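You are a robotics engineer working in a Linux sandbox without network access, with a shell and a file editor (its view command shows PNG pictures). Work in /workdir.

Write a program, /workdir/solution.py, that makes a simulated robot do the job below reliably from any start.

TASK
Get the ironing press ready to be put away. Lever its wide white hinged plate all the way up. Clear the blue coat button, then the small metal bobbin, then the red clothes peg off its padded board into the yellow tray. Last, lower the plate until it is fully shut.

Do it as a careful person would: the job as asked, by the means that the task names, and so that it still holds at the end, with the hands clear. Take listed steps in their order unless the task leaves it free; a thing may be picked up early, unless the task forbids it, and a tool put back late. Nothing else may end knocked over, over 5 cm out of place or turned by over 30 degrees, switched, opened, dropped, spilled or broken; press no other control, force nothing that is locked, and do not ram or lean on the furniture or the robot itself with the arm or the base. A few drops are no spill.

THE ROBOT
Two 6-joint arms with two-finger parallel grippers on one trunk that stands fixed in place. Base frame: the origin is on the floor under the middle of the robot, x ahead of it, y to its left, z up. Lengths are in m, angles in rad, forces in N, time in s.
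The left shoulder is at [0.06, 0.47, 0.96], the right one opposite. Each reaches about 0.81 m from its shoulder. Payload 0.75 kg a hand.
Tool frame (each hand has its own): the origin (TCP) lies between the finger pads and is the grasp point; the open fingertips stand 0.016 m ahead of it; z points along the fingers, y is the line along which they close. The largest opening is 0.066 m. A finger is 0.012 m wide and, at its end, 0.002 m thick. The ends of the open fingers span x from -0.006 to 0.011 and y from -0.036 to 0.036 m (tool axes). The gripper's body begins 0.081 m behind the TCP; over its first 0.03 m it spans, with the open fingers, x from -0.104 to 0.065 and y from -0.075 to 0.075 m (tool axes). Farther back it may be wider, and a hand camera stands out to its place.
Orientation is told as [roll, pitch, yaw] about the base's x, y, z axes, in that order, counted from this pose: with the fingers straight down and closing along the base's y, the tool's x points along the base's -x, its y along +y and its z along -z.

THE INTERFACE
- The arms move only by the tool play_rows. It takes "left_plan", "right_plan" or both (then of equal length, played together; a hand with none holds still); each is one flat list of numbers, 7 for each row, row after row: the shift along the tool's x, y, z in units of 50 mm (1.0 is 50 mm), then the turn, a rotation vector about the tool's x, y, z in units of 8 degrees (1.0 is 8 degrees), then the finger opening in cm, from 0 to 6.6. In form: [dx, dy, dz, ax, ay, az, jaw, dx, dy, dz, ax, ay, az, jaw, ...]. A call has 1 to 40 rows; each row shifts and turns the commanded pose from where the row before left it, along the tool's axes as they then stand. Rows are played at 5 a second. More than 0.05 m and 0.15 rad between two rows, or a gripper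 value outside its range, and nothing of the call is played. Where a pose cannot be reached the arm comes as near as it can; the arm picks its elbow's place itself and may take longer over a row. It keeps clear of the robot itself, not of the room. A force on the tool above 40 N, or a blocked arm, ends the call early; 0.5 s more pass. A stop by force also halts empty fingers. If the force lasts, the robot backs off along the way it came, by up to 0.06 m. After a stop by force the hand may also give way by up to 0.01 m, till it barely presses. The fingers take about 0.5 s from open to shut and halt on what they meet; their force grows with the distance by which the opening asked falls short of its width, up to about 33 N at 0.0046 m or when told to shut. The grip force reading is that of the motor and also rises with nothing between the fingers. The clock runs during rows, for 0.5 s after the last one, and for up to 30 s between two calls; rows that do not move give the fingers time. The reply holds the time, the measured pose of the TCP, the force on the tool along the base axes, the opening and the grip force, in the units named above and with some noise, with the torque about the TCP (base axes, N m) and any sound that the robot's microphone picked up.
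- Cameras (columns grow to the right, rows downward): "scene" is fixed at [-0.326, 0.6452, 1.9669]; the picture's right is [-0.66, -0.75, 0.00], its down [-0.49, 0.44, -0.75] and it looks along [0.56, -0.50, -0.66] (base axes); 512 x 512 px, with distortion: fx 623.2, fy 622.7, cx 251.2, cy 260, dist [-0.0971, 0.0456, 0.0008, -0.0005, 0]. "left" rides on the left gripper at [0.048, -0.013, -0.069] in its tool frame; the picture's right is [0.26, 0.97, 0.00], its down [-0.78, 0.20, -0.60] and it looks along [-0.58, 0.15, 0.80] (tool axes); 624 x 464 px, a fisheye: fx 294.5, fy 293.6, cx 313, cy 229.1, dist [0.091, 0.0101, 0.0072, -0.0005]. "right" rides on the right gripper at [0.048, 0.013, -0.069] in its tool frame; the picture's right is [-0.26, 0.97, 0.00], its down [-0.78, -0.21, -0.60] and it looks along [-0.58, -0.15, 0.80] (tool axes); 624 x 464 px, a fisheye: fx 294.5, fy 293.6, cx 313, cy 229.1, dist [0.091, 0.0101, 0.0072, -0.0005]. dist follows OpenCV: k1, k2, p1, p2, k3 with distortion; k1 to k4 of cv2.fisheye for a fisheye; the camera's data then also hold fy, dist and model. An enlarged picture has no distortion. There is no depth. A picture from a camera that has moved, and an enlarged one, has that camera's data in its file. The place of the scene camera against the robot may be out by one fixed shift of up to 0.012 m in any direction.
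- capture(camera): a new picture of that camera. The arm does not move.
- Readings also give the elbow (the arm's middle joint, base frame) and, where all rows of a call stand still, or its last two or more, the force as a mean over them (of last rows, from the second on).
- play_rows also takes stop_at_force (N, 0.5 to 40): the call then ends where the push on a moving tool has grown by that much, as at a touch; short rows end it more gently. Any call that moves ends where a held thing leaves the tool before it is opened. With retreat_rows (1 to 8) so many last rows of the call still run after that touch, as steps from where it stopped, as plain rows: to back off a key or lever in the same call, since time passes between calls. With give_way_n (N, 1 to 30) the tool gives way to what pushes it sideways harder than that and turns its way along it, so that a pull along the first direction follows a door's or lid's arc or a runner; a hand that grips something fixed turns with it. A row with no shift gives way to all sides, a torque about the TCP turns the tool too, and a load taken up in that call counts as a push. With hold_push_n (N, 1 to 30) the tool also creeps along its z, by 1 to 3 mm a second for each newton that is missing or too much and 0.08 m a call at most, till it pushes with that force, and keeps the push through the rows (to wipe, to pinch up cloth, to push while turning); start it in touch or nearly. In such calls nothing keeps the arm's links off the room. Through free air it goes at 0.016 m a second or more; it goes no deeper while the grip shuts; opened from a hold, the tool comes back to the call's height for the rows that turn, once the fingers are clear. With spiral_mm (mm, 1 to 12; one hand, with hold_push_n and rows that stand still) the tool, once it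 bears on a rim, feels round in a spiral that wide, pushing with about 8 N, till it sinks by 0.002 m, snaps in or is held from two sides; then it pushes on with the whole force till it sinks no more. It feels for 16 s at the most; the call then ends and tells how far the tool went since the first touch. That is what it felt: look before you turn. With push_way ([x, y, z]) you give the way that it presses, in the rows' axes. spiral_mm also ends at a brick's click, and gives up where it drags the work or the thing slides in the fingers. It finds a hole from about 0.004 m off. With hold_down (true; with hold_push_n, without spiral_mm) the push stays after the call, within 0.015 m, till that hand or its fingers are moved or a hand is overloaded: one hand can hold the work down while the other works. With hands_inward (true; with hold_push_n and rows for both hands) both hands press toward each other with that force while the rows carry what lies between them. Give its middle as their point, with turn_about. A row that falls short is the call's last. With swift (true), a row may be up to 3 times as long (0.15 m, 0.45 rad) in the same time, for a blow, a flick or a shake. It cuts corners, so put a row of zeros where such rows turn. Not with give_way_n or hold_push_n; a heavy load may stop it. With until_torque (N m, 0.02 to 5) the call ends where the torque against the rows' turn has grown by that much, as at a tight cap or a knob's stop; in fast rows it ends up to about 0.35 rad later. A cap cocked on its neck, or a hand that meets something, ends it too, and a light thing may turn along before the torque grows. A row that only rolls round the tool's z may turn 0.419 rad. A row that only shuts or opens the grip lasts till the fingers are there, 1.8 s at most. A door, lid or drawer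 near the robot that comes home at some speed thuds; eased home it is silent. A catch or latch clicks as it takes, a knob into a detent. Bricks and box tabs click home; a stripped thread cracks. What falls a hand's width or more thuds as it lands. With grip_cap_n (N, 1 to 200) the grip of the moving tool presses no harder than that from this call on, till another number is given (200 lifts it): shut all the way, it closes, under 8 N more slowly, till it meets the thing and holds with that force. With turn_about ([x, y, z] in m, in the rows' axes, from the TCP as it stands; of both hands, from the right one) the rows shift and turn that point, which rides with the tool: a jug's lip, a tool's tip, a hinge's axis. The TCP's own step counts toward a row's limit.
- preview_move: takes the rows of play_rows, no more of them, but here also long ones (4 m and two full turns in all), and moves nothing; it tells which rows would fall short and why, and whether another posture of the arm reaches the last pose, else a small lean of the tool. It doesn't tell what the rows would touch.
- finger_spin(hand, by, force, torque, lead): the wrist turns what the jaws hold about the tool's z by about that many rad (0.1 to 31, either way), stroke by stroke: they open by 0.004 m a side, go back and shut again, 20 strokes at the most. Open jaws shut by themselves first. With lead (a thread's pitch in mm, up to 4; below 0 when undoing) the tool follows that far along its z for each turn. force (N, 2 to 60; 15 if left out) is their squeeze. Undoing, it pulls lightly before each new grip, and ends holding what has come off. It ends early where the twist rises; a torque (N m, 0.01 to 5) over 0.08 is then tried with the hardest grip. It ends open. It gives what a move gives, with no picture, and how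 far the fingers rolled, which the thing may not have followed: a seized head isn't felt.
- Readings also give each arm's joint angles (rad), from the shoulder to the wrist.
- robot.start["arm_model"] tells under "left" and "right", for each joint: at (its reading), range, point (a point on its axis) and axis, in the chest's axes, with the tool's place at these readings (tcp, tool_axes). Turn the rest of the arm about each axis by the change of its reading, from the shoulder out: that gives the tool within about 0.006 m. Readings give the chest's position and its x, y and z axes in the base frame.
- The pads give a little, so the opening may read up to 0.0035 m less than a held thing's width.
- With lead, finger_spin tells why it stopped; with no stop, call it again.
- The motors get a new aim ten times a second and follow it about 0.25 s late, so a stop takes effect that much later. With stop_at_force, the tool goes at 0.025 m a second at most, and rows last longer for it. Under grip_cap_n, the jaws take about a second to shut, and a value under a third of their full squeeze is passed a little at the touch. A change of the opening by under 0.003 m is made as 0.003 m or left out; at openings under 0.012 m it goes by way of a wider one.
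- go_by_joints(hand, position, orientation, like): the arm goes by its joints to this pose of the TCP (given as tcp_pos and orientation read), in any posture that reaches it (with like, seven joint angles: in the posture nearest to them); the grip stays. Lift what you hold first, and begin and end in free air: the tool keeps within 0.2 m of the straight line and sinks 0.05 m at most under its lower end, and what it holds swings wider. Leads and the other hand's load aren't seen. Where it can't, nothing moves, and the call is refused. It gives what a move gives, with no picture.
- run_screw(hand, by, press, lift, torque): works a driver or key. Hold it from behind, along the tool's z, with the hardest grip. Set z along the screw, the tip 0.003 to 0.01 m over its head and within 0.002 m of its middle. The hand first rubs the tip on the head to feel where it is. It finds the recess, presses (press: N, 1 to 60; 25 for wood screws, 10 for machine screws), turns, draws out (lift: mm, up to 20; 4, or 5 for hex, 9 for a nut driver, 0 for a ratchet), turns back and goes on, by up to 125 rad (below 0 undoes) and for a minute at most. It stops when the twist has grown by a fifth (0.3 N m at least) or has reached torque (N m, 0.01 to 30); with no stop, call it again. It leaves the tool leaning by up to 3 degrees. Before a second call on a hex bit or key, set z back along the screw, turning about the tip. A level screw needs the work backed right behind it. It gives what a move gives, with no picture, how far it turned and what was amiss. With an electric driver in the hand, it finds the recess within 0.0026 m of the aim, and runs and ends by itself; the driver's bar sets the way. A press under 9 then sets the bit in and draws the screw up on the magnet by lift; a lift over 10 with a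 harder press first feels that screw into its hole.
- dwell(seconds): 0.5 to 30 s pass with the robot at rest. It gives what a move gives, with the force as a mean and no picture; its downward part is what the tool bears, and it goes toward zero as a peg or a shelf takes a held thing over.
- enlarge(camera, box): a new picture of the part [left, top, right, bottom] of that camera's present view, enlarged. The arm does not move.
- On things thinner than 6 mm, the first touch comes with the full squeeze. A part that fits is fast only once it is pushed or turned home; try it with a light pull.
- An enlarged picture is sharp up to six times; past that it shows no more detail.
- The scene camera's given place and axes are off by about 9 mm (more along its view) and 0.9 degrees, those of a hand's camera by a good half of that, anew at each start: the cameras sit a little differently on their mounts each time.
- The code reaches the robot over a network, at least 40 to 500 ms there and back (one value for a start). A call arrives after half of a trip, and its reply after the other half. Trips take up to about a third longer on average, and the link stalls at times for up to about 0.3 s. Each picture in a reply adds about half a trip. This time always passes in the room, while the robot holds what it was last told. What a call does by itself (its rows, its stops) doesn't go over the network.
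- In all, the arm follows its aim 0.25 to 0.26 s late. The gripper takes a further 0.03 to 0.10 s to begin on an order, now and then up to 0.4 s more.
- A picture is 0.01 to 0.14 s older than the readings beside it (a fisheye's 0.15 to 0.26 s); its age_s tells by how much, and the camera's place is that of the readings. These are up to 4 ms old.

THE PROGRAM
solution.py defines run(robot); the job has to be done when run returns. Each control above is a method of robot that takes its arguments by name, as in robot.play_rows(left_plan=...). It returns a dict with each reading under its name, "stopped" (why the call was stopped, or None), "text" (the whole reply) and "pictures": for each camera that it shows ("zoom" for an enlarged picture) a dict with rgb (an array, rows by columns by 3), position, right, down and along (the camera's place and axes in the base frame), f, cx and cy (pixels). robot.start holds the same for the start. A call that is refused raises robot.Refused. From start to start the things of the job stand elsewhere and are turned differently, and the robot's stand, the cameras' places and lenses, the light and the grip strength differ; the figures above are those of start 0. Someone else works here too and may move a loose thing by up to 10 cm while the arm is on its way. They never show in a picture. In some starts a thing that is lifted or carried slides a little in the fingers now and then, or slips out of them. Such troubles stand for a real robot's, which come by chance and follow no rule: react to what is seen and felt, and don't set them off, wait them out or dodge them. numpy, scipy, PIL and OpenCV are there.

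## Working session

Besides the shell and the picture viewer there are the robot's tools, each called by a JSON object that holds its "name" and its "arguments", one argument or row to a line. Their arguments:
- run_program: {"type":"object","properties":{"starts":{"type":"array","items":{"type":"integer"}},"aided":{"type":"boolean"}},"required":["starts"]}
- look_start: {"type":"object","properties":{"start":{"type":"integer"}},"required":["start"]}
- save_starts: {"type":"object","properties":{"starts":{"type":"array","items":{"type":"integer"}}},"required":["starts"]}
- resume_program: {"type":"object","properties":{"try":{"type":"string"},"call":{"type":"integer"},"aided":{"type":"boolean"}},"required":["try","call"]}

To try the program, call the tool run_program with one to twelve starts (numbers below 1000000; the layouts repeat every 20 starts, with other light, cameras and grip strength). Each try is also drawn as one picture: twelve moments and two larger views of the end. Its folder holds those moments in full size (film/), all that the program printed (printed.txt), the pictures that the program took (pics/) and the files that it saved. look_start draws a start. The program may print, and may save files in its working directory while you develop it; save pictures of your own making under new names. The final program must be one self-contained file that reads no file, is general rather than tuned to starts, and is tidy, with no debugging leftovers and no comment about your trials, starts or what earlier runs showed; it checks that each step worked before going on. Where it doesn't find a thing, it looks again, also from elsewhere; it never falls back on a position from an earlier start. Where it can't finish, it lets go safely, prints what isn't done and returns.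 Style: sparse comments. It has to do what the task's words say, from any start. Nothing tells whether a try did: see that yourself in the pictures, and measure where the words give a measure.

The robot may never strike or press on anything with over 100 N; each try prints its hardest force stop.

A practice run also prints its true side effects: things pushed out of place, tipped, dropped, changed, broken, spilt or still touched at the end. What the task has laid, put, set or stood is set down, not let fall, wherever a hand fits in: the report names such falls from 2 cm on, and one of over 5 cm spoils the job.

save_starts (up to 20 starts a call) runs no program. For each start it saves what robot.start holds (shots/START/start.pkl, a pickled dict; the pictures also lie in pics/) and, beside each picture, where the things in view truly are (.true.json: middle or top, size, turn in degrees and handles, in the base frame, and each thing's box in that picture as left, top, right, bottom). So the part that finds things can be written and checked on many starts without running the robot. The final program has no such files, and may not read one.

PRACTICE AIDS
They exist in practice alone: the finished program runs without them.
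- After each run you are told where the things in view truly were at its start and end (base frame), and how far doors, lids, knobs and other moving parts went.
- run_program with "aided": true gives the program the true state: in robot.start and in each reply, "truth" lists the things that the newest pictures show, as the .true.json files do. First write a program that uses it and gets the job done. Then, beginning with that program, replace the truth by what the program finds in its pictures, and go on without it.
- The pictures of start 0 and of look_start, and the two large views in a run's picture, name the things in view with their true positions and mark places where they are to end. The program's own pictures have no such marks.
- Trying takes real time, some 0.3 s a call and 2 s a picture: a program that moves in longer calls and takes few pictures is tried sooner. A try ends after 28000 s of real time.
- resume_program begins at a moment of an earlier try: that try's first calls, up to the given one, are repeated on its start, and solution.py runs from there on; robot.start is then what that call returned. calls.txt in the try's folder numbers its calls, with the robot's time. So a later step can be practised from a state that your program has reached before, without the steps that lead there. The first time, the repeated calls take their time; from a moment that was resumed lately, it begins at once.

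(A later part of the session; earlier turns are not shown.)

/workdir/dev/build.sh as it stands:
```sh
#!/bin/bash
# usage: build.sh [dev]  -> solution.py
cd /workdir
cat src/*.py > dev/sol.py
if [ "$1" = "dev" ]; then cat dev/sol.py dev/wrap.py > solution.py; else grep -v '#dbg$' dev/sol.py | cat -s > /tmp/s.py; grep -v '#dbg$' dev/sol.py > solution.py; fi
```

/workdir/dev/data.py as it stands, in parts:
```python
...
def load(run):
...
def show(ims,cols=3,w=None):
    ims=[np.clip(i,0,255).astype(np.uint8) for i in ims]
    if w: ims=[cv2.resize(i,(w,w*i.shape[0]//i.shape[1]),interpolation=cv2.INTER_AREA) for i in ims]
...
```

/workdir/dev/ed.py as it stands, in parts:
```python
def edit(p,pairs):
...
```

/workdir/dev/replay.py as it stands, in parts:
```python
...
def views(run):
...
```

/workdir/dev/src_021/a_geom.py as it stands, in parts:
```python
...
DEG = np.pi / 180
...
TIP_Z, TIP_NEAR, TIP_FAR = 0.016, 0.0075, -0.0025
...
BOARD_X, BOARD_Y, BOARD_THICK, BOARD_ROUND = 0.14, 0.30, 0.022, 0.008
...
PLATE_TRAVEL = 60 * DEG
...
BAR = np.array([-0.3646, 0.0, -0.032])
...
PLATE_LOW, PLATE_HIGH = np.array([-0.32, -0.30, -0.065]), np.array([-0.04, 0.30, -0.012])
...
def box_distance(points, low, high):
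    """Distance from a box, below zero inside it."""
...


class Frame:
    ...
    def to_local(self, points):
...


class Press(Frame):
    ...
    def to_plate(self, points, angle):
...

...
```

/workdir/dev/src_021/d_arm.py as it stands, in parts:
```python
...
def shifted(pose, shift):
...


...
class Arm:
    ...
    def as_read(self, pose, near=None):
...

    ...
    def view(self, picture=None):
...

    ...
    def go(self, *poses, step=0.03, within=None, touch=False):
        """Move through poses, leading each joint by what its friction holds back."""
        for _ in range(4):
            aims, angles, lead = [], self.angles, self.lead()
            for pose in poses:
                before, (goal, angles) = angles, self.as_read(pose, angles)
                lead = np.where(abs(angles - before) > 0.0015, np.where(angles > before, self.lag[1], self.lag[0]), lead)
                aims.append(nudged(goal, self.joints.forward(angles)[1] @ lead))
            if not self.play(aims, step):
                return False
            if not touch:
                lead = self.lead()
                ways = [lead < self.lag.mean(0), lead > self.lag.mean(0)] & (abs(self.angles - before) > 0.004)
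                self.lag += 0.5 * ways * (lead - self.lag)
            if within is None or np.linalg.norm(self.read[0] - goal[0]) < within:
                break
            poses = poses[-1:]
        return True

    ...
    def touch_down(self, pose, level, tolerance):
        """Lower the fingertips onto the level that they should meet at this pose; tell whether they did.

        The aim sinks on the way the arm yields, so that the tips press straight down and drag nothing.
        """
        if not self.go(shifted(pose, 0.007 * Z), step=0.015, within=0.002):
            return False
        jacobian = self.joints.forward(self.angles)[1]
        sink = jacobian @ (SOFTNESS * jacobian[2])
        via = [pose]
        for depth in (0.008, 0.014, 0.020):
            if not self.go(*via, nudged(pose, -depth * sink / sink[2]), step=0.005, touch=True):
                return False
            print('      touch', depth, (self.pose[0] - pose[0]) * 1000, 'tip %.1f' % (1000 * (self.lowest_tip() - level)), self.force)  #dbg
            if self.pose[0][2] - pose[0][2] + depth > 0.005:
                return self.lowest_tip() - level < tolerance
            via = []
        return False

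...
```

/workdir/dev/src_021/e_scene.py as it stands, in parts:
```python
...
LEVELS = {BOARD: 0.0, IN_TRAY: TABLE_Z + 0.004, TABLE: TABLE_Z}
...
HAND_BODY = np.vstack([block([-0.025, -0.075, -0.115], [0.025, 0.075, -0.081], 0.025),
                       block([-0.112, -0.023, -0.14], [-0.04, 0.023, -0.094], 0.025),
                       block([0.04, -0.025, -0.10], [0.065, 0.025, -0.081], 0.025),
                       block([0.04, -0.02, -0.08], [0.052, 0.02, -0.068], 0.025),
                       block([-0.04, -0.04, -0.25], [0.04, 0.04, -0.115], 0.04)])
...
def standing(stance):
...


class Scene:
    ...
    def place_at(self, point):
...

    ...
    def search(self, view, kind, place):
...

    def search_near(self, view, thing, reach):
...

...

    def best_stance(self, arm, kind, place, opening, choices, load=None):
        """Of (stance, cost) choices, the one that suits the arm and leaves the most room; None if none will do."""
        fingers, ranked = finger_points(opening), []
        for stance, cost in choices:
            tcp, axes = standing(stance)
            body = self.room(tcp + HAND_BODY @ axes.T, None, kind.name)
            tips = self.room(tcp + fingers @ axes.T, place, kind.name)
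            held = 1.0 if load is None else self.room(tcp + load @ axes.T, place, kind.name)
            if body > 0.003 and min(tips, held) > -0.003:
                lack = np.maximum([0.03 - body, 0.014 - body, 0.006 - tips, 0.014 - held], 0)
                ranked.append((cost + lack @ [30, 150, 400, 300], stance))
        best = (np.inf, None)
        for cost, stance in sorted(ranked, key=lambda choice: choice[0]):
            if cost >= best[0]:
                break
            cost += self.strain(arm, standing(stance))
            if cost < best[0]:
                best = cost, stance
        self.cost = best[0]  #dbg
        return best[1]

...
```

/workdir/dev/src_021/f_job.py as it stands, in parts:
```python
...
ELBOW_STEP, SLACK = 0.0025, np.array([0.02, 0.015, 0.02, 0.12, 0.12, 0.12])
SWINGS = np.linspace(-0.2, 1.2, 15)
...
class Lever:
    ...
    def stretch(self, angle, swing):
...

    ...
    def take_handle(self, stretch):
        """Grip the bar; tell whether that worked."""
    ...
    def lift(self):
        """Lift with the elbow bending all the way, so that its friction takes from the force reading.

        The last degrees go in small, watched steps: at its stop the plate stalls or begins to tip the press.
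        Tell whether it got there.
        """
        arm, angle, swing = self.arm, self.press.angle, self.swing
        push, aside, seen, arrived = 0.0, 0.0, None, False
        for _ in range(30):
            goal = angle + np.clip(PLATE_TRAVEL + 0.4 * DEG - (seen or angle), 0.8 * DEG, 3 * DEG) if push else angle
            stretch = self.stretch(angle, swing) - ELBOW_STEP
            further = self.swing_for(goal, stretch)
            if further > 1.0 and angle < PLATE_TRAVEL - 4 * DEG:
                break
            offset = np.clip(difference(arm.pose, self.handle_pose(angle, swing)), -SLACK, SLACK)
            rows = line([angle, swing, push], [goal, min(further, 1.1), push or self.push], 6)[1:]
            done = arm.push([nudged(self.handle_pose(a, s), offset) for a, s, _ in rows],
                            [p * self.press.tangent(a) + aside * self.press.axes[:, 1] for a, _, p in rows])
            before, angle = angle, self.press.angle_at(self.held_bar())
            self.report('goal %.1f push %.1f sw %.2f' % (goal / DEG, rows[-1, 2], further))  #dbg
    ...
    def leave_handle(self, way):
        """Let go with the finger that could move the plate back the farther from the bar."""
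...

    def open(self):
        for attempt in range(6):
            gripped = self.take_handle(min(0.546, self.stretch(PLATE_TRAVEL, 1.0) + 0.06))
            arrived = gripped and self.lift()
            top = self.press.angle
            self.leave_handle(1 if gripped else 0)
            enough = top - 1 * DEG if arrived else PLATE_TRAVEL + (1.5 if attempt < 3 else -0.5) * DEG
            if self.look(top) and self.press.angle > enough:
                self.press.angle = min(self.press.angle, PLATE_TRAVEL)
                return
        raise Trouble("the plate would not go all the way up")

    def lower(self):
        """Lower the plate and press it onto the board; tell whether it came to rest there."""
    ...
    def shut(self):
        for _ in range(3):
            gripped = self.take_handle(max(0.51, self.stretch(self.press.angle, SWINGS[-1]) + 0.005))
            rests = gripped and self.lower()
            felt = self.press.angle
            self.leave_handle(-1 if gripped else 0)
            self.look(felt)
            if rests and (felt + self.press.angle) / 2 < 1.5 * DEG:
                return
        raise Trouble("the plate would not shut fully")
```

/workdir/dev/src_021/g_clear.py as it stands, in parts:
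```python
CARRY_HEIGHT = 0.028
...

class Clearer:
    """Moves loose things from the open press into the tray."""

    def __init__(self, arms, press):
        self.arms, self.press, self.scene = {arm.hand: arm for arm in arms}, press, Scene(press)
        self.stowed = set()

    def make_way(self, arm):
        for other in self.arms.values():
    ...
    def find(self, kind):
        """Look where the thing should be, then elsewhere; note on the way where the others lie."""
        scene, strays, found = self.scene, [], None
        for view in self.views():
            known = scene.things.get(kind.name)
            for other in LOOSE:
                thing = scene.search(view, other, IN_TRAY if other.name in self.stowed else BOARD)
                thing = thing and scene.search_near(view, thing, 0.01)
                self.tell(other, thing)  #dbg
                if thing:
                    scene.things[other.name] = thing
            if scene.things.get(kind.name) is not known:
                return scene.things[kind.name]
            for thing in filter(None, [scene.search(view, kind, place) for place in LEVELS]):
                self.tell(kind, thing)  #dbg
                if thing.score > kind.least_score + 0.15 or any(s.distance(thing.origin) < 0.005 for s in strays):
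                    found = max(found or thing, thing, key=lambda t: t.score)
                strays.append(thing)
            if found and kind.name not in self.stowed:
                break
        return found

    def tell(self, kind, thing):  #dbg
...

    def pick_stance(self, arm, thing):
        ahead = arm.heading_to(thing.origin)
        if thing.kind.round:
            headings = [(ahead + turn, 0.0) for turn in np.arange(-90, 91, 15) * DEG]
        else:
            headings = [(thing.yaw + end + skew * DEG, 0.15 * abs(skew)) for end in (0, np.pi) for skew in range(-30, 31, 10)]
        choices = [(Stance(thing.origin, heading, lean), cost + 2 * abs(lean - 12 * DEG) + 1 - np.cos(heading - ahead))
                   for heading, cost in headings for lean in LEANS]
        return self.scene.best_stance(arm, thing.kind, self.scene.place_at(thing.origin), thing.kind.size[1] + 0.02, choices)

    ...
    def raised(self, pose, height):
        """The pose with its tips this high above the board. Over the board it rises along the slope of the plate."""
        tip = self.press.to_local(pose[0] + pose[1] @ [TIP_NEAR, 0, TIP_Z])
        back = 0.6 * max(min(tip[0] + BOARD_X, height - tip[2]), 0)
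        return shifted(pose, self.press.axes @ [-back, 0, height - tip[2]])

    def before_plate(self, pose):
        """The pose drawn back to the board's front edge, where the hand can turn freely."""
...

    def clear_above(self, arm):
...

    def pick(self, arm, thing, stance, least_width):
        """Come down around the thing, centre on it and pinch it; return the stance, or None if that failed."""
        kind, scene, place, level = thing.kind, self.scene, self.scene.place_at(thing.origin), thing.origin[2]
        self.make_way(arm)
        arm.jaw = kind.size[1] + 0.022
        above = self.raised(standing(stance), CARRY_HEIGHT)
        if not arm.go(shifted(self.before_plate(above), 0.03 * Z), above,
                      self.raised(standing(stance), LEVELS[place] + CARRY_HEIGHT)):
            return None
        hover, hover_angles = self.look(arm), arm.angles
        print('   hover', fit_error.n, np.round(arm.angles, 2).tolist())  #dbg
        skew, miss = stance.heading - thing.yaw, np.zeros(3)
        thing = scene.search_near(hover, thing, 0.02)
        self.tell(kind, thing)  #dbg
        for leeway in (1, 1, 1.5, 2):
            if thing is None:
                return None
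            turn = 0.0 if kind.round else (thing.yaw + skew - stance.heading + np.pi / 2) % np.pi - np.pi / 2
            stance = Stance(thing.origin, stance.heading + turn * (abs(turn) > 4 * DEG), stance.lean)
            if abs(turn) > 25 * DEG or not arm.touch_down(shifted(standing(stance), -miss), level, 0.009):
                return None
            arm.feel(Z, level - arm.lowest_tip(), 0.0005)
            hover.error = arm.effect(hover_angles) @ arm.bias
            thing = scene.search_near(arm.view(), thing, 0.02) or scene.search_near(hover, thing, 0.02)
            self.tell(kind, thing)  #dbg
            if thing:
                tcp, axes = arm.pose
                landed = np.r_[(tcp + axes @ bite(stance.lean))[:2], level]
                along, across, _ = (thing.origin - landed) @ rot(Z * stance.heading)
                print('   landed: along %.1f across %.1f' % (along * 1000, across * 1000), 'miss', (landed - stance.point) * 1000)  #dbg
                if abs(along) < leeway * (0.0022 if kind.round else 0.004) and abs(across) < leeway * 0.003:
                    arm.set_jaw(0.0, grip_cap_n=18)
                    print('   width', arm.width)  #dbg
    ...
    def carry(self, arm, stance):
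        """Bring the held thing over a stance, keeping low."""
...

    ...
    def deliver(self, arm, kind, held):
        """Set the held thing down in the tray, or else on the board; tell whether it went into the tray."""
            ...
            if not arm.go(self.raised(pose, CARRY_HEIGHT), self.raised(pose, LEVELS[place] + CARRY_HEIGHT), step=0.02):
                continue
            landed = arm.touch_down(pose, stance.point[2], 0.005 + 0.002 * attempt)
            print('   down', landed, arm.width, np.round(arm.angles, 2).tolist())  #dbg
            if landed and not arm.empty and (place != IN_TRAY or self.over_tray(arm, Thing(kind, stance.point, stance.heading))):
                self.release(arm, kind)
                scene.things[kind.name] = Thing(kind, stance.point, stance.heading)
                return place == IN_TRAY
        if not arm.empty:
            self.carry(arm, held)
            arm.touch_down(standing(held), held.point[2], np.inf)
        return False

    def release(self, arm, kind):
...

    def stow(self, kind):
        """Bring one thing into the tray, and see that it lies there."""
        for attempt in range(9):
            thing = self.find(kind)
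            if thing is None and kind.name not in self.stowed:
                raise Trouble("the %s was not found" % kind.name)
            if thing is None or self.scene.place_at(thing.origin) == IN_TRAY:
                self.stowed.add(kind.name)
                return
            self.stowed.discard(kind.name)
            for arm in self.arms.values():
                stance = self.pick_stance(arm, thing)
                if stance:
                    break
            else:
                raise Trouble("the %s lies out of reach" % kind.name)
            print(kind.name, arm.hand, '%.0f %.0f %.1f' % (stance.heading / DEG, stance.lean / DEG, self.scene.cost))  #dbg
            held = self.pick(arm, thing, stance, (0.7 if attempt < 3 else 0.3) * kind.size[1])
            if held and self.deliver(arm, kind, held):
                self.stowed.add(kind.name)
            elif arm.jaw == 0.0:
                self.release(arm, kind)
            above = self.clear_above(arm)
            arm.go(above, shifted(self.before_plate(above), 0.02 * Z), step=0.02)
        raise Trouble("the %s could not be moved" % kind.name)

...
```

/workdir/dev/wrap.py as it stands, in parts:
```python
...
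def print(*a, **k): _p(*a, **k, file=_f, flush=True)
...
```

```bash
cd /workdir/dev; python - <<'E' 2>&1 | grep -v "^replay"
from data import *
from replay import views
import pickle
for run,ns in (('021_start5',range(119,131)),('021_start2',range(88,104))):
  V,press,o=views(run)
  for n in ns:
    nm,kw,r=pickle.load(open('/workdir/runs/%s/rec%03d.pkl'%(run,n),'rb'))
    if nm=='play_rows':
        pl=np.array(kw['left_plan']).reshape(-1,7); st=o['state'][n]['left']
        print(n,len(pl),'sum',pl[:,:3].sum(0)*50,pl[:,3:6].sum(0)*8,'at',press.to_local(st['pose'][0])*1000,r['left_contact_force'],r['left_width'],r['left_joint angles'])
    else: print(n,nm,[ (press.to_local(f[4][0])*1000).round().tolist() for f in o['finds'] if f[0]==n and f[4]])
  if run=='021_start5': ims=[V[n].rgb for n in ns if n in V][-2:]
  else: ims+=[V[n].rgb for n in ns if n in V][-4:]
show(ims,3,416)
E
```

```text
119 capture [[-86.0, 188.0, 0.0]]
120 3 sum [11.4  9.5 22.6] [ 1.7  2.1 -0.9] at [-96.4 190.7  17. ] [-12.4, 7.4, 7.4] 0.0354 [0.653, 0.712, 0.0, 1.025, 0.188, 1.279, -0.96]
121 2 sum [2.1 1.5 0.7] [-0.1  0.3 -0.1] at [-96.2 190.7  17. ] [-11.7, 5.7, 8.7] 0.0354 [0.653, 0.714, 0.0, 1.025, 0.192, 1.279, -0.96]
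122 2 sum [ 0. -0. -0.] [-0.  0. -0.] at [-96.2 190.7  17. ] [-12.0, 5.4, 9.7] 0.0351 [0.653, 0.714, 0.0, 1.025, 0.192, 1.279, -0.96]
123 2 sum [ 0.  0. -0.] [-0. -0.  0.] at [-96.1 190.7  17. ] [-11.7, 4.6, 9.3] 0.0351 [0.653, 0.714, 0.0, 1.025, 0.192, 1.279, -0.96]
124 9 sum [13.  -8.3 27.6] [ 2.6  2.2 -0.8] at [-95.9 190.8  17.3] [13.7, -13.0, 34.1] 0.0354 [0.651, 0.709, 0.0, 1.035, 0.194, 1.265, -0.96]
125 capture [[-104.0, 184.0, 0.0]]
126 4 sum [-20.5  -7.4 -25.1] [-2.6 -2.1  1.2] at [-97.9 190.5  17.4] [18.7, -9.2, 16.4] 0.0351 [0.658, 0.691, 0.0, 1.065, 0.18, 1.241, -0.941]
127 2 sum [-2.2 -2.1  1. ] [0.1 0.1 0.2] at [-98.  190.4  17.4] [16.8, -5.9, 16.6] 0.0351 [0.66, 0.691, 0.0, 1.065, 0.176, 1.239, -0.937]
128 2 sum [-2.8 -2.1 -0. ] [ 0.6 -0.8 -0.3] at [-99.3 190.5  17.5] [8.6, 1.1, 12.6] 0.0368 [0.661, 0.691, 0.0, 1.065, 0.18, 1.244, -0.937]
129 2 sum [ 0.1  0.1 -0. ] [-0.   0.  -0.1] at [-99.3 190.6  17.4] [7.7, -0.4, 14.0] 0.0368 [0.66, 0.691, 0.0, 1.065, 0.182, 1.244, -0.939]
130 9 sum [13.7 -8.5 27.6] [2.6 2.2 0.6] at [-99.5 191.   17.6] [-4.5, 4.2, -1.9] 0.036 [0.656, 0.682, 0.0, 1.082, 0.194, 1.227, -0.969]
88 2 sum [ 2.   1.8 -0.1] [-0.4  0.6  0.2] at [-73.5 117.1  18.1] [7.1, -8.7, -2.8] 0.043 [0.777, 0.726, 0.0, 1.052, 0.04, 0.876, -0.058]
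89 2 sum [-7.4 -1.1 -4.2] [ 0.3 -1.1 -0.6] at [-72.7 117.5  20.6] [-4.3, 4.3, -6.7] 0.043 [0.773, 0.724, 0.0, 1.045, 0.042, 0.883, -0.052]
90 10 sum [24.9  0.1 30.9] [0.1 3.4 0.3] at [-71.7 117.   17.8] [-5.6, 5.4, 7.6] 0.043 [0.773, 0.726, 0.0, 1.056, 0.042, 0.864, -0.052]
91 capture [[-68.0, 100.0, 0.0]]
92 4 sum [-25.7 -12.  -10.4] [-0.  -1.7  0.4] at [-70.6 100.3  25.1] [-15.4, 16.5, -0.6] 0.043 [0.794, 0.778, 0.0, 0.934, 0.03, 0.935, -0.031]
93 6 sum [12.9  3.6 14.3] [ 0.1  1.5 -0.3] at [-68.9 101.3  17.7] [-16.7, 15.3, 2.1] 0.043 [0.789, 0.785, 0.0, 0.946, 0.033, 0.915, -0.038]
94 capture [[-71.0, 113.0, 0.0]]
95 4 sum [ -7.7   5.4 -31.9] [-0.1 -2.8  0. ] at [-74.2 113.2  18.2] [20.9, -22.1, 1.3] 0.043 [0.78, 0.735, 0.0, 1.037, 0.042, 0.883, -0.049]
96 2 sum [2.1 0.7 1.3] [-0.1  0.3 -0.1] at [-74.2 113.8  18.3] [19.8, -21.4, 1.4] 0.043 [0.778, 0.73, 0.0, 1.047, 0.044, 0.873, -0.052]
97 2 sum [2.2 0.8 0.2] [-0.2  0.6 -0. ] at [-74.6 114.7  18. ] [10.5, -11.7, -3.5] 0.043 [0.778, 0.728, 0.0, 1.049, 0.042, 0.876, -0.049]
98 2 sum [ 0. -0.  0.] [-0.  0.  0.] at [-74.3 115.9  18.2] [10.9, -11.3, -3.7] 0.043 [0.777, 0.728, 0.0, 1.049, 0.042, 0.88, -0.047]
99 9 sum [17.4 -3.  25.8] [0.2 2.3 0.2] at [-72.9 116.1  17.8] [6.8, -6.4, 12.6] 0.043 [0.778, 0.726, 0.0, 1.056, 0.03, 0.864, -0.04]
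100 capture [[-68.0, 99.0, 0.0]]
101 6 sum [ -7.9 -33.4 -76.7] [-0.3 -2.7 -0.1] at [-119.2  115.8   54.6] [18.2, -20.5, 0.5] 0.043 [0.845, 0.579, 0.0, 1.185, -0.016, 0.902, 0.047]
102 8 sum [ 134.2  -18.6 -144.7] [-2.5 19.  -9.9] at [-258.5  220.8  155.6] [11.0, -14.2, 2.6] 0.0661 [0.942, 0.131, 0.0, 1.475, -0.038, 1.377, 0.314]
103 capture [[-208.0, 241.0, -85.0], [-208.0, 241.0, -85.0], [-188.0, 210.0, -81.0], [-188.0, 210.0, -81.0], [-68.0, 101.0, 0.0], [-68.0, 100.0, 0.0], [-84.0, 190.0, 0.0], [-84.0, 191.0, 0.0]]
```

View /workdir/pics/v.png

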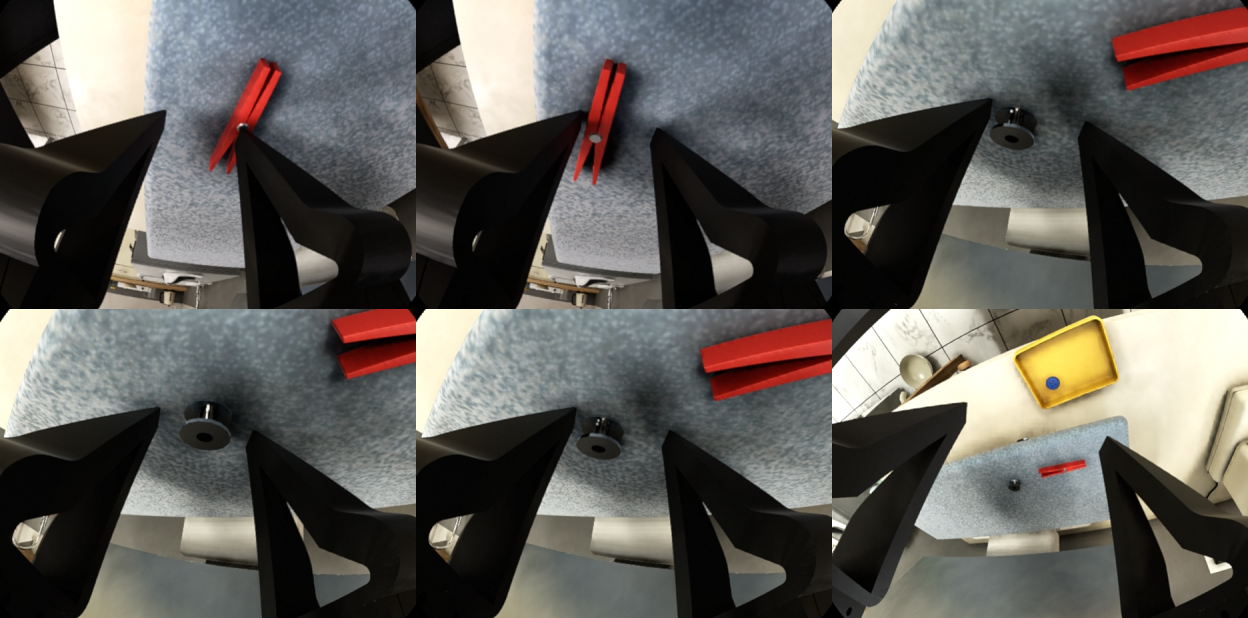

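```bash
cd /workdir/dev; cat > e1.py <<'E'
from ed import *
edit('d_arm.py',[
("""        for _ in range(4):
            aims, angles, lead = [], self.angles, self.lead()
            for pose in poses:
                before, (goal, angles) = angles, self.as_read(pose, angles)
                lead = np.where(abs(angles - before) > 0.0015, np.where(angles > before, self.lag[1], self.lag[0]), lead)
""","""        for attempt in range(4):
            aims, angles, lead = [], self.angles, self.lead()
            back, forth = (np.minimum(self.lag[0], lead), np.maximum(self.lag[1], lead)) if attempt else self.lag
            for pose in poses:
                before, (goal, angles) = angles, self.as_read(pose, angles)
                lead = np.where(abs(angles - before) > 0.0015, np.where(angles > before, forth, back), lead)
"""),
("""        if not self.go(shifted(pose, 0.007 * Z), step=0.015, within=0.002):
            return False
""","""        above = shifted(pose, 0.007 * Z)
        if not self.go(above, step=0.015, within=0.002) or np.linalg.norm(self.pose[0] - above[0]) > 0.009:
            return False
"""),
])
edit('e_scene.py',[
("""    def best_stance(""","""    def headroom(self, pose):
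        body = self.press.to_plate(pose[0] + HAND_BODY @ pose[1].T, self.press.angle)
        return box_distance(body, np.r_[BAR[0] - 0.01, PLATE_LOW[1:]], PLATE_HIGH).min()

    def best_stance("""),
])
edit('g_clear.py',[
('''        """The pose with its tips this high above the board. Over the board it rises along the slope of the plate."""
        tip = self.press.to_local(pose[0] + pose[1] @ [TIP_NEAR, 0, TIP_Z])
        back = 0.6 * max(min(tip[0] + BOARD_X, height - tip[2]), 0)
        return shifted(pose, self.press.axes @ [-back, 0, height - tip[2]])
''','''        """The pose with its tips this high above the board, drawn back where the plate is in the way."""
        above = shifted(pose, Z * (height - self.press.to_local(pose[0] + pose[1] @ [TIP_NEAR, 0, TIP_Z])[2]))
        lack = max(min(self.scene.headroom(pose), 0.025) - self.scene.headroom(above), 0)
        return shifted(above, -self.press.axes[:, 0] * lack / np.sin(self.press.angle))
'''),
("class Clearer:",'''def gape(kind):
    return kind.size[1] + (0.022 if kind.round else 0.032)


class Clearer:'''),
("self.scene.place_at(thing.origin), thing.kind.size[1] + 0.02, choices)","self.scene.place_at(thing.origin), gape(thing.kind), choices)"),
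("arm.jaw = kind.size[1] + 0.022","arm.jaw = gape(kind)"),
("""                      self.raised(standing(stance), LEVELS[place] + CARRY_HEIGHT)):
            return None
""","""                      self.raised(standing(stance), LEVELS[place] + CARRY_HEIGHT), within=0.004):
            return None
"""),
("""            thing = scene.search_near(arm.view(), thing, 0.02) or scene.search_near(hover, thing, 0.02)
""","""            close, thing = (scene.search_near(view, thing, 0.02) for view in (arm.view(), hover))
            self.tell(kind, close)  #dbg
            if close and (is_sure(close) or thing is None or np.linalg.norm(close.origin - thing.origin) < 0.006):
                thing = close
"""),
("if thing.score > kind.least_score + 0.15 or any(","if is_sure(thing) or any("),
("def gape(kind):",'''def is_sure(thing):
    return thing.score > thing.kind.least_score + 0.18


def gape(kind):'''),
])
edit('f_job.py',[
("stretch = self.stretch(angle, swing) - ELBOW_STEP\n","stretch = self.stretch(angle, swing) - ELBOW_STEP * (0.4 if seen and goal - angle < DEG else 1)\n"),
])
E
python e1.py; cd ..; bash dev/build.sh dev; cd dev; python smoke.py 021_start14; python t32.py 2>&1 | tail -12
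```

```text
reached 153 of 154 calls 137 | Done: the button, the bobbin and the peg are in the tray, and the press is shut.
0.76 -0.09 0.39 0.09 button  | left pick -50 44 c1.4 put [-25. -19.] -19 32 c1.2 1.5s
0.76 -0.09 0.39 0.09 bobbin  | left pick -46 28 c0.6 put [ 25. -19.] -4 24 c0.9 2.0s
0.76 -0.09 0.39 0.09 es peg  | left pick 270 12 c0.5 put [-0. 19.] -79 8 c2.5 1.9s
0.76 -0.09 0.32 0.09 button  | left pick -50 44 c1.4 put [-34. -19.] -41 24 c0.7 1.6s
0.76 -0.09 0.32 0.09 bobbin  | left pick -46 28 c0.6 put [ 25. -19.] -41 16 c0.9 2.0s
0.76 -0.09 0.32 0.09 es peg  | left pick 270 12 c0.5 put [-12.  11.] -86 8 c1.6 2.2s
0.71 -0.04 0.326 0.094 button  | left pick -50 24 c0.5 put [-34. -19.] -40 24 c0.4 2.1s
0.71 -0.04 0.326 0.094 bobbin  | left pick -46 12 c0.0 put [ 25. -19.] -10 8 c0.9 1.7s
0.71 -0.04 0.326 0.094 es peg  | left pick 270 12 c0.5 put [-0. 19.] -85 8 c2.1 1.7s
0.76 0.01 0.39 0.24 button  | left pick -44 24 c0.4 put [-25. -19.] -5 24 c0.8 2.0s
0.76 0.01 0.39 0.24 bobbin  | left pick -39 12 c0.1 put [ 25. -19.] -5 16 c0.7 1.7s
0.76 0.01 0.39 0.24 es peg  | left pick 270 12 c0.7 put [-0. 19.] -80 8 c2.5 1.8s
```

```bash
cd /workdir/dev; cat > e1.py <<'E'
from ed import *
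edit('f_job.py',[
('''    def open(self):
''','''    def work(self, stretch, stroke, way):
        """Take the bar, make a stroke and let go, come what may; tell whether the stroke got to its end."""
        gripped = False
        try:
            gripped = self.take_handle(stretch)
            return gripped and stroke()
        finally:
            self.leave_handle(way if gripped else 0)

    def open(self):
'''),
('''            gripped = self.take_handle(min(0.546, self.stretch(PLATE_TRAVEL, 1.0) + 0.06))
            arrived = gripped and self.lift()
            top = self.press.angle
            self.leave_handle(1 if gripped else 0)
''','''            arrived = self.work(min(0.546, self.stretch(PLATE_TRAVEL, 1.0) + 0.06), self.lift, 1)
            top = self.press.angle
'''),
('''            gripped = self.take_handle(max(0.51, self.stretch(self.press.angle, SWINGS[-1]) + 0.005))
            rests = gripped and self.lower()
            felt = self.press.angle
            self.leave_handle(-1 if gripped else 0)
''','''            rests = self.work(max(0.51, self.stretch(self.press.angle, SWINGS[-1]) + 0.005), self.lower, -1)
            felt = self.press.angle
'''),
])
edit('g_clear.py',[
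('''        if not arm.empty:
            self.carry(arm, held)
            arm.touch_down(standing(held), held.point[2], np.inf)
        return False
''','''        return False
'''),
('''    def stow(self, kind):
''','''    def move(self, arm, thing, stance, least_width):
        """Pick a thing and deliver it; tell whether that worked. What is still held after a failure is put back."""
        held = None
        try:
            held = self.pick(arm, thing, stance, least_width)
            return held and self.deliver(arm, thing.kind, held)
        finally:
            if held and arm.jaw == 0.0 and not arm.empty:
                self.carry(arm, held)
                arm.touch_down(standing(held), held.point[2], np.inf)
            if arm.jaw == 0.0:
                self.release(arm, thing.kind)
            above = self.clear_above(arm)
            arm.go(above, shifted(self.before_plate(above), 0.02 * Z), step=0.02)

    def stow(self, kind):
'''),
('''            held = self.pick(arm, thing, stance, (0.7 if attempt < 3 else 0.3) * kind.size[1])
            if held and self.deliver(arm, kind, held):
                self.stowed.add(kind.name)
            elif arm.jaw == 0.0:
                self.release(arm, kind)
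            above = self.clear_above(arm)
            arm.go(above, shifted(self.before_plate(above), 0.02 * Z), step=0.02)
''','''            if self.move(arm, thing, stance, (0.7 if attempt < 3 else 0.3) * kind.size[1]):
                self.stowed.add(kind.name)
'''),
])
E
python e1.py; cd ..; bash dev/build.sh dev; cd dev; python smoke.py 021_start14; cat > s2.sh <<'E'
#!/bin/bash
for d in /workdir/runs/$1_*; do echo "== $(basename $d)"; python3 - $d/log.txt <<'P'
import sys,re
L=open(sys.argv[1]).read().split('\n'); out=[]
push=[float(l.split()[3]) for l in L if l.startswith('goal')]
print(' lift steps',len(push),'max push',max(push or [0]),'grips',sum(l.startswith('grip') for l in L),'max tip',max([float(re.search(r'tipped (\S+)',l)[1]) for l in L if 'tipped' in l] or [0]), 'left at',[l.split()[4] for l in L if l.startswith('left held')])
for l in L:
    if re.search(r'STOP|LOST|^press \[|down False| (left|right) [-0-9]|Stopped|set down on',l): out.append(re.sub(r'\(the readings.*|; the comm.*|stopped in ','',l).strip()[:85])
    elif 'landed' in l: out.append('L'+','.join(re.findall(r'(?:along|across) (\S+)',l)))
    elif 'width' in l: out.append(l.strip())
print(' '+' | '.join(out))
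P
done
E
chmod +x s2.sh; ./s2.sh 021 | head -4
```

```text
reached 153 of 154 calls 137 | Done: the button, the bobbin and the peg are in the tray, and the press is shut.
== 021_start14
 lift steps 15 max push 15.6 grips 2 max tip 0.04 left at ['60.0', '-0.0']
 press [532.5 -80.3 890.9] -0.2 24.6 [-2.6  1.8  4.4] | blue coat button left -52 36 0.8 | L-6.4,-1.1 | L0.3,-2.1 | width 0.0203 | metal bobbin left -48 16 0.1 | L-1.7,0.4 | width 0.0201 | red clothes peg left 270 12 0.5 | L-0.2,-0.5 | width 0.0131
== 021_start2Exception ignored on flushing sys.stdout:
BrokenPipeError: [Errno 32] Broken pipe
```

{"name": "run_program", "arguments": {
  "starts": [24,26,29,32,33,36],
  "aided": true
}}

```text
start 24: the program ran to its end; ended at 270 s after 148 calls; force stops 0; side effects: none; picture: runs/022_start24/film.png
truly, at the start (base frame, m): ironing press plate middle [0.59, -0.04, 0.998], turned to 25.0 degrees (shut 0.0, open 60.0); coat button middle [0.52, -0.02, 0.887], turned 90.0 degrees; battery tray middle [0.374, 0.195, 0.811], turned -87.0 degrees; empty bobbin middle [0.51, 0.06, 0.891], turned 90.0 degrees; clothes peg middle [0.495, 0.15, 0.89], turned 90.0 degrees; sewing machine stitch dial middle [0.548, 0.53, 1.0], turned to 0.0 degrees (shut 0.0, open 180.0); sewing machine handwheel middle [0.62, 0.468, 1.02], turned to 0.0 degrees (shut 0.0, open 360.0); red thread spool middle [0.64, 0.53, 1.106], turned 90.0 degrees; sewing machine run switch middle [0.547, 0.53, 0.905], turned to -0.0 degrees (shut 0.0, open 50.0); bobbin winder spindle middle [0.63, 0.65, 1.083], turned to 0.0 degrees (shut 0.0, open 360.0); sewing machine middle [0.595, 0.71, 0.97], turned -90.0 degrees
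truly, at the end (base frame, m): ironing press plate middle [0.586, -0.04, 0.921], turned to -0.0 degrees (shut 0.0, open 60.0); coat button middle [0.394, 0.174, 0.806], turned 92.0 degrees; battery tray middle [0.375, 0.208, 0.811], turned -87.0 degrees; empty bobbin middle [0.393, 0.234, 0.81], turned 105.0 degrees; clothes peg middle [0.375, 0.205, 0.809], turned -176.0 degrees
truly, parts that move: ironing press plate turns from 0 (shut) to 60 (open) degrees: 25 at the start, -0 to 60 on the way, -0 at the end; sewing machine stitch dial turns from 0 (shut) to 180 (open) degrees: 0 at the start, 0 to 0 on the way, 0 at the end; sewing machine handwheel turns from 0 (shut) to 360 (open) degrees: 0 at the start, 0 to 0 on the way, 0 at the end; sewing machine run switch turns from 0 (shut) to 50 (open) degrees: -0 at the start, -0 to -0 on the way, -0 at the end; bobbin winder spindle turns from 0 (shut) to 360 (open) degrees: 0 at the start, 0 to 0 on the way, 0 at the end; ironing press heat dial turns from 0 (shut) to 180 (open) degrees: 0 at the start, 0 to 0 on the way, 0 at the end; ironing press heating shoe turns from -2 (shut) to 2 (open) degrees: 0.7 at the start, 0 to 1.2 on the way, 0 at the end; right sewing drawer slides from 0 (shut) to 320 (open) mm: 0 at the start, 0 to 0 on the way, 0 at the end

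start 26: the program ran to its end; ended at 255 s after 152 calls; force stops 1, the hardest at 40 N; side effects: none; picture: runs/022_start26/film.png
truly, at the start (base frame, m): ironing press plate middle [0.59, -0.09, 0.998], turned to 25.0 degrees (shut 0.0, open 60.0); coat button middle [0.52, -0.07, 0.887], turned 90.0 degrees; battery tray middle [0.369, 0.109, 0.811], turned -91.0 degrees; empty bobbin middle [0.51, 0.01, 0.891], turned 90.0 degrees; clothes peg middle [0.495, 0.1, 0.89], turned 90.0 degrees; sewing machine stitch dial middle [0.548, 0.48, 1.0], turned to 0.0 degrees (shut 0.0, open 180.0); red thread spool middle [0.64, 0.48, 1.106], turned 90.0 degrees; sewing machine handwheel middle [0.62, 0.418, 1.02], turned to 0.0 degrees (shut 0.0, open 360.0); sewing machine run switch middle [0.547, 0.48, 0.905], turned to -0.0 degrees (shut 0.0, open 50.0); bobbin winder spindle middle [0.63, 0.6, 1.083], turned to 0.0 degrees (shut 0.0, open 360.0); sewing machine winder switch middle [0.62, 0.66, 1.093], turned to -0.0 degrees (shut 0.0, open 50.0); sewing machine middle [0.595, 0.66, 0.97], turned -90.0 degrees
truly, at the end (base frame, m): ironing press plate middle [0.586, -0.09, 0.921], turned to -0.0 degrees (shut 0.0, open 60.0); coat button middle [0.388, 0.079, 0.806], turned 85.0 degrees; battery tray middle [0.372, 0.109, 0.811], turned -91.0 degrees; empty bobbin middle [0.39, 0.133, 0.81], turned 146.0 degrees; clothes peg middle [0.358, 0.11, 0.809], turned 86.0 degrees
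truly, parts that move: ironing press plate turns from 0 (shut) to 60 (open) degrees: 25 at the start, -0 to 60 on the way, -0 at the end; sewing machine stitch dial turns from 0 (shut) to 180 (open) degrees: 0 at the start, 0 to 0 on the way, 0 at the end; sewing machine handwheel turns from 0 (shut) to 360 (open) degrees: 0 at the start, 0 to 0 on the way, 0 at the end; sewing machine run switch turns from 0 (shut) to 50 (open) degrees: -0 at the start, -0 to -0 on the way, -0 at the end; bobbin winder spindle turns from 0 (shut) to 360 (open) degrees: 0 at the start, 0 to 0 on the way, 0 at the end; sewing machine winder switch turns from 0 (shut) to 50 (open) degrees: -0 at the start, -0 to -0 on the way, -0 at the end; ironing press heating shoe turns from -2 (shut) to 2 (open) degrees: 0.7 at the start, 0 to 1.2 on the way, 0 at the end; right sewing drawer slides from 0 (shut) to 320 (open) mm: 0 at the start, 0 to 0 on the way, 0 at the end

start 29: the program ran to its end; ended at 251 s after 159 calls; force stops 0; side effects: none; picture: runs/022_start29/film.png
truly, at the start (base frame, m): ironing press plate middle [0.59, -0.04, 0.998], turned to 25.0 degrees (shut 0.0, open 60.0); coat button middle [0.52, -0.02, 0.887], turned 90.0 degrees; battery tray middle [0.371, 0.161, 0.811], turned -88.0 degrees; empty bobbin middle [0.51, 0.06, 0.891], turned 90.0 degrees; clothes peg middle [0.495, 0.15, 0.89], turned 90.0 degrees; sewing machine stitch dial middle [0.548, 0.53, 1.0], turned to 0.0 degrees (shut 0.0, open 180.0); sewing machine handwheel middle [0.62, 0.468, 1.02], turned to 0.0 degrees (shut 0.0, open 360.0); red thread spool middle [0.64, 0.53, 1.106], turned 90.0 degrees; sewing machine run switch middle [0.547, 0.53, 0.905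], turned to -0.0 degrees (shut 0.0, open 50.0); bobbin winder spindle middle [0.63, 0.65, 1.083], turned to 0.0 degrees (shut 0.0, open 360.0); sewing machine winder switch middle [0.62, 0.71, 1.093], turned to -0.0 degrees (shut 0.0, open 50.0); sewing machine middle [0.595, 0.71, 0.97], turned -90.0 degrees
truly, at the end (base frame, m): ironing press plate middle [0.586, -0.04, 0.921], turned to -0.0 degrees (shut 0.0, open 60.0); coat button middle [0.389, 0.143, 0.806], turned 117.0 degrees; battery tray middle [0.369, 0.17, 0.811], turned -88.0 degrees; empty bobbin middle [0.384, 0.198, 0.81], turned 125.0 degrees; clothes peg middle [0.355, 0.17, 0.809], turned 89.0 degrees; ironing press heat dial middle [0.477, 0.09, 0.834], turned to 0.0 degrees (shut 0.0, open 180.0)
truly, parts that move: ironing press plate turns from 0 (shut) to 60 (open) degrees: 25 at the start, -0 to 60 on the way, -0 at the end; sewing machine stitch dial turns from 0 (shut) to 180 (open) degrees: 0 at the start, 0 to 0 on the way, 0 at the end; sewing machine handwheel turns from 0 (shut) to 360 (open) degrees: 0 at the start, 0 to 0 on the way, 0 at the end; sewing machine run switch turns from 0 (shut) to 50 (open) degrees: -0 at the start, -0 to -0 on the way, -0 at the end; bobbin winder spindle turns from 0 (shut) to 360 (open) degrees: 0 at the start, 0 to 0 on the way, 0 at the end; sewing machine winder switch turns from 0 (shut) to 50 (open) degrees: -0 at the start, -0 to -0 on the way, -0 at the end; ironing press heat dial turns from 0 (shut) to 180 (open) degrees: 0 at the start, 0 to 0 on the way, 0 at the end; ironing press heating shoe turns from -2 (shut) to 2 (open) degrees: 0.7 at the start, -0 to 1.2 on the way, -0 at the end

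start 32: the program ran to its end; ended at 275 s after 147 calls; force stops 0; side effects: none; picture: runs/022_start32/film.png
truly, at the start (base frame, m): ironing press plate middle [0.54, 0.01, 0.998], turned to 25.0 degrees (shut 0.0, open 60.0); coat button middle [0.47, 0.03, 0.887], turned 90.0 degrees; battery tray middle [0.34, 0.21, 0.811], turned 90.0 degrees; empty bobbin middle [0.46, 0.11, 0.891], turned 90.0 degrees; clothes peg middle [0.445, 0.2, 0.89], turned 90.0 degrees; sewing machine stitch dial middle [0.498, 0.58, 1.0], turned to 0.0 degrees (shut 0.0, open 180.0); sewing machine handwheel middle [0.57, 0.518, 1.02], turned to 0.0 degrees (shut 0.0, open 360.0); red thread spool middle [0.59, 0.58, 1.106], turned 90.0 degrees; sewing machine run switch middle [0.497, 0.58, 0.905], turned to -0.0 degrees (shut 0.0, open 50.0); bobbin winder spindle middle [0.58, 0.7, 1.083], turned to 0.0 degrees (shut 0.0, open 360.0); sewing machine middle [0.545, 0.76, 0.97], turned -90.0 degrees
truly, at the end (base frame, m): ironing press plate middle [0.536, 0.01, 0.921], turned to -0.0 degrees (shut 0.0, open 60.0); coat button middle [0.355, 0.187, 0.806], turned 138.0 degrees; battery tray middle [0.335, 0.212, 0.811], turned 90.0 degrees; empty bobbin middle [0.355, 0.238, 0.81], turned 133.0 degrees; clothes peg middle [0.338, 0.211, 0.809], turned -179.0 degrees; ironing press heat dial middle [0.427, 0.14, 0.834], turned to 0.0 degrees (shut 0.0, open 180.0)
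truly, parts that move: ironing press plate turns from 0 (shut) to 60 (open) degrees: 25 at the start, -0 to 60 on the way, -0 at the end; sewing machine stitch dial turns from 0 (shut) to 180 (open) degrees: 0 at the start, 0 to 0 on the way, 0 at the end; sewing machine handwheel turns from 0 (shut) to 360 (open) degrees: 0 at the start, 0 to 0 on the way, 0 at the end; sewing machine run switch turns from 0 (shut) to 50 (open) degrees: -0 at the start, -0 to -0 on the way, -0 at the end; bobbin winder spindle turns from 0 (shut) to 360 (open) degrees: 0 at the start, 0 to 0 on the way, 0 at the end; ironing press heating shoe turns from -2 (shut) to 2 (open) degrees: 0.7 at the start, -0 to 1.4 on the way, -0 at the end; ironing press heat dial turns from 0 (shut) to 180 (open) degrees: 0 at the start, 0 to 0 on the way, 0 at the end; right sewing drawer slides from 0 (shut) to 320 (open) mm: 0 at the start, 0 to 0 on the way, 0 at the end

start 33: the program ran to its end; ended at 277 s after 173 calls; force stops 0; side effects: none; picture: runs/022_start33/film.png
truly, at the start (base frame, m): ironing press plate middle [0.54, -0.04, 0.998], turned to 25.0 degrees (shut 0.0, open 60.0); coat button middle [0.47, -0.02, 0.887], turned 90.0 degrees; battery tray middle [0.34, 0.16, 0.811], turned 90.0 degrees; empty bobbin middle [0.46, 0.06, 0.891], turned 90.0 degrees; clothes peg middle [0.445, 0.15, 0.89], turned 90.0 degrees; sewing machine stitch dial middle [0.498, 0.53, 1.0], turned to 0.0 degrees (shut 0.0, open 180.0); red thread spool middle [0.59, 0.53, 1.106], turned 90.0 degrees; sewing machine handwheel middle [0.57, 0.468, 1.02], turned to 0.0 degrees (shut 0.0, open 360.0); sewing machine run switch middle [0.497, 0.53, 0.905], turned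 to -0.0 degrees (shut 0.0, open 50.0); bobbin winder spindle middle [0.58, 0.65, 1.083], turned to 0.0 degrees (shut 0.0, open 360.0); sewing machine winder switch middle [0.57, 0.71, 1.093], turned to -0.0 degrees (shut 0.0, open 50.0); sewing machine middle [0.545, 0.71, 0.97], turned -90.0 degrees
truly, at the end (base frame, m): ironing press plate middle [0.536, -0.04, 0.921], turned to -0.0 degrees (shut 0.0, open 60.0); coat button middle [0.358, 0.14, 0.806], turned 135.0 degrees; battery tray middle [0.335, 0.161, 0.811], turned 91.0 degrees; empty bobbin middle [0.351, 0.189, 0.81], turned 133.0 degrees; clothes peg middle [0.318, 0.161, 0.809], turned 100.0 degrees; sewing machine handwheel middle [0.57, 0.468, 1.02], turned to 0.0 degrees (shut 0.0, open 360.0); sewing machine stitch dial middle [0.498, 0.53, 1.0], turned to 0.0 degrees (shut 0.0, open 180.0); ironing press heating shoe middle [0.53, -0.04, 0.892], turned to 0.0 degrees (shut -2.0, open 2.0)
truly, parts that move: ironing press plate turns from 0 (shut) to 60 (open) degrees: 25 at the start, -0 to 60 on the way, -0 at the end; sewing machine stitch dial turns from 0 (shut) to 180 (open) degrees: 0 at the start, 0 to 0 on the way, 0 at the end; sewing machine handwheel turns from 0 (shut) to 360 (open) degrees: 0 at the start, 0 to 0 on the way, 0 at the end; sewing machine run switch turns from 0 (shut) to 50 (open) degrees: -0 at the start, -0 to -0 on the way, -0 at the end; bobbin winder spindle turns from 0 (shut) to 360 (open) degrees: 0 at the start, 0 to 0 on the way, 0 at the end; sewing machine winder switch turns from 0 (shut) to 50 (open) degrees: -0 at the start, -0 to -0 on the way, -0 at the end; ironing press heat dial turns from 0 (shut) to 180 (open) degrees: 0 at the start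, 0 to 0 on the way, 0 at the end; ironing press heating shoe turns from -2 (shut) to 2 (open) degrees: 0.7 at the start, 0 to 1.2 on the way, 0 at the end

start 36: the program ran to its end; ended at 258 s after 150 calls; force stops 0; side effects: none; picture: runs/022_start36/film.png
truly, at the start (base frame, m): ironing press plate middle [0.54, -0.04, 0.998], turned to 25.0 degrees (shut 0.0, open 60.0); coat button middle [0.47, -0.02, 0.887], turned 90.0 degrees; battery tray middle [0.34, 0.16, 0.811], turned 90.0 degrees; empty bobbin middle [0.46, 0.06, 0.891], turned 90.0 degrees; clothes peg middle [0.445, 0.15, 0.89], turned 90.0 degrees; sewing machine stitch dial middle [0.498, 0.53, 1.0], turned to 0.0 degrees (shut 0.0, open 180.0); red thread spool middle [0.59, 0.53, 1.106], turned 90.0 degrees; sewing machine handwheel middle [0.57, 0.468, 1.02], turned to 0.0 degrees (shut 0.0, open 360.0); sewing machine run switch middle [0.497, 0.53, 0.905], turned to -0.0 degrees (shut 0.0, open 50.0); sewing machine middle [0.545, 0.71, 0.97], turned -90.0 degrees
truly, at the end (base frame, m): ironing press plate middle [0.536, -0.04, 0.921], turned to -0.0 degrees (shut 0.0, open 60.0); coat button middle [0.361, 0.137, 0.806], turned 119.0 degrees; battery tray middle [0.34, 0.16, 0.811], turned 90.0 degrees; empty bobbin middle [0.357, 0.188, 0.81], turned 134.0 degrees; clothes peg middle [0.325, 0.165, 0.809], turned 88.0 degrees
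truly, parts that move: ironing press plate turns from 0 (shut) to 60 (open) degrees: 25 at the start, -0 to 60 on the way, -0 at the end; sewing machine stitch dial turns from 0 (shut) to 180 (open) degrees: 0 at the start, 0 to 0 on the way, 0 at the end; sewing machine handwheel turns from 0 (shut) to 360 (open) degrees: 0 at the start, 0 to 0 on the way, 0 at the end; sewing machine run switch turns from 0 (shut) to 50 (open) degrees: -0 at the start, -0 to -0 on the way, -0 at the end; ironing press heating shoe turns from -2 (shut) to 2 (open) degrees: 0.7 at the start, 0 to 1.2 on the way, 0 at the end; right sewing drawer slides from 0 (shut) to 320 (open) mm: 0 at the start, 0 to 0 on the way, 0 at the end; ironing press heat dial turns from 0 (shut) to 180 (open) degrees: 0 at the start, 0 to 0 on the way, 0 at the end
```

```bash
cd /workdir; rm -rf dev/src_022; cp -r src dev/src_022; dev/s2.sh 022; bash dev/build.sh; python -m pyflakes solution.py 2>&1 | head; grep -n "dbg\|truth\|print(" solution.py; python - <<'E'
import re,ast
s=open('/workdir/solution.py').read(); t=ast.parse(s)
names=[n.name for n in ast.walk(t) if isinstance(n,(ast.FunctionDef,ast.ClassDef))]+[x.id for n in t.body if isinstance(n,ast.Assign) for tg in n.targets for x in ast.walk(tg) if isinstance(x,ast.Name)]
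print('unused',[n for n in names if len(re.findall(r'\b%s\b'%n,s))<2])
L=s.split('\n'); print(len(L),'lines; longest',max(map(len,L)), sum(len(l)>120 for l in L))
for i in range(2,len(L)-1):
    if L[i]=='' and L[i-1]=='' and (L[i+1].startswith(' ') or L[i-2]==''): print('blank',i+1)
    if re.match(r'def |class ',L[i]) and not (L[i-1]=='' and L[i-2]==''): print('sep',i+1)
print(repr(s[-60:]))
E
```

```text
== 022_start24
 lift steps 15 max push 14.3 grips 2 max tip 0.06 left at ['60.0', '-0.0']
 press [582.7 -34.  883.9] 1.2 25.1 [ 2.7  1.7 -4.9] | blue coat button left -47 36 0.8 | L-12.3,-0.3 | L0.3,1.0 | width 0.0203 | metal bobbin left -42 16 0.3 | L0.9,0.8 | width 0.0202 | red clothes peg left -90 12 0.6 | L0.2,0.2 | width 0.0131
== 022_start26
 lift steps 15 max push 15.5 grips 2 max tip 0.11 left at ['60.0', '-0.0']
 press [588.  -80.2 893.5] 1.2 24.5 [-3.8 -4.4 -5.2] | [36] STOP row 3 (right hand): the force on the tool passed its limit at 40 N | blue coat button left -49 48 1.5 | L-11.3,-2.0 | L0.7,2.0 | width 0.0205 | metal bobbin left -45 28 0.6 | L0.9,-0.1 | width 0.0202 | red clothes peg left 270 12 0.7 | L-0.5,-0.6 | width 0.0131
== 022_start29
 lift steps 15 max push 13.7 grips 2 max tip 0.0 left at ['60.0', '-0.0']
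 press [582.  -33.6 886.6] 1.3 24.9 [3.9 1.1 1.9] | blue coat button left -46 36 0.8 | L-1.8,-0.5 | width 0.0206 | metal bobbin left -42 16 0.1 | metal bobbin left -46 28 0.6 | L-3.1,0.1 | L0.8,-1.3 | width 0.0199 | red clothes peg left 270 12 0.7 | L-0.6,-2.1 | width 0.0133
== 022_start32
 lift steps 16 max push 16.4 grips 2 max tip 0.06 left at ['60.0', '-0.0']
 press [527.8  12.2 886.2] -0.1 25.5 [-5.7 -2.3  1.7] | blue coat button left -47 16 0.2 | L-1.9,-0.7 | width 0.0205 | metal bobbin left -42 12 0.1 | L-1.2,-0.8 | width 0.0201 | red clothes peg left 270 12 0.6 | L-0.6,0.3 | width 0.013
== 022_start33
 lift steps 15 max push 16.0 grips 7 max tip 0.89 left at ['60.0', '-0.0']
 press [506.3 -31.4 922.9] 0.9 22.5 [-0.3  1.2 -5.4] | blue coat button left -51 24 0.4 | L0.2,0.0 | width 0.0207 | metal bobbin left -47 16 0.2 | L-1.1,-0.6 | width 0.0202 | red clothes peg left 268 12 0.9 | L0.2,-2.2 | width 0.0131
== 022_start36
 lift steps 15 max push 15.3 grips 3 max tip 0.48 left at ['60.0', '-0.0']
 press [541.8 -44.2 885. ] 0.0 25.0 [0.8 4.8 0.5] | blue coat button left -50 28 0.6 | L-0.0,-2.2 | width 0.0204 | metal bobbin left -45 12 0.0 | L0.5,-1.9 | width 0.0202 | red clothes peg left 270 12 0.6 | L-1.5,-0.5 | width 0.0131
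python3.13: No module named pyflakes
1371:        print("Done: the button, the bobbin and the peg are in the tray, and the press is shut.")
1373:        print("Stopped because %s. Not done: %s." % (trouble, "; ".join(to_do)))
unused ['run', 'on_level', 'TIP', 'BAR_RADIUS']
1374 lines; longest 136 14
blank 971
blank 1162
'd because %s. Not done: %s." % (trouble, "; ".join(to_do)))\n'
```

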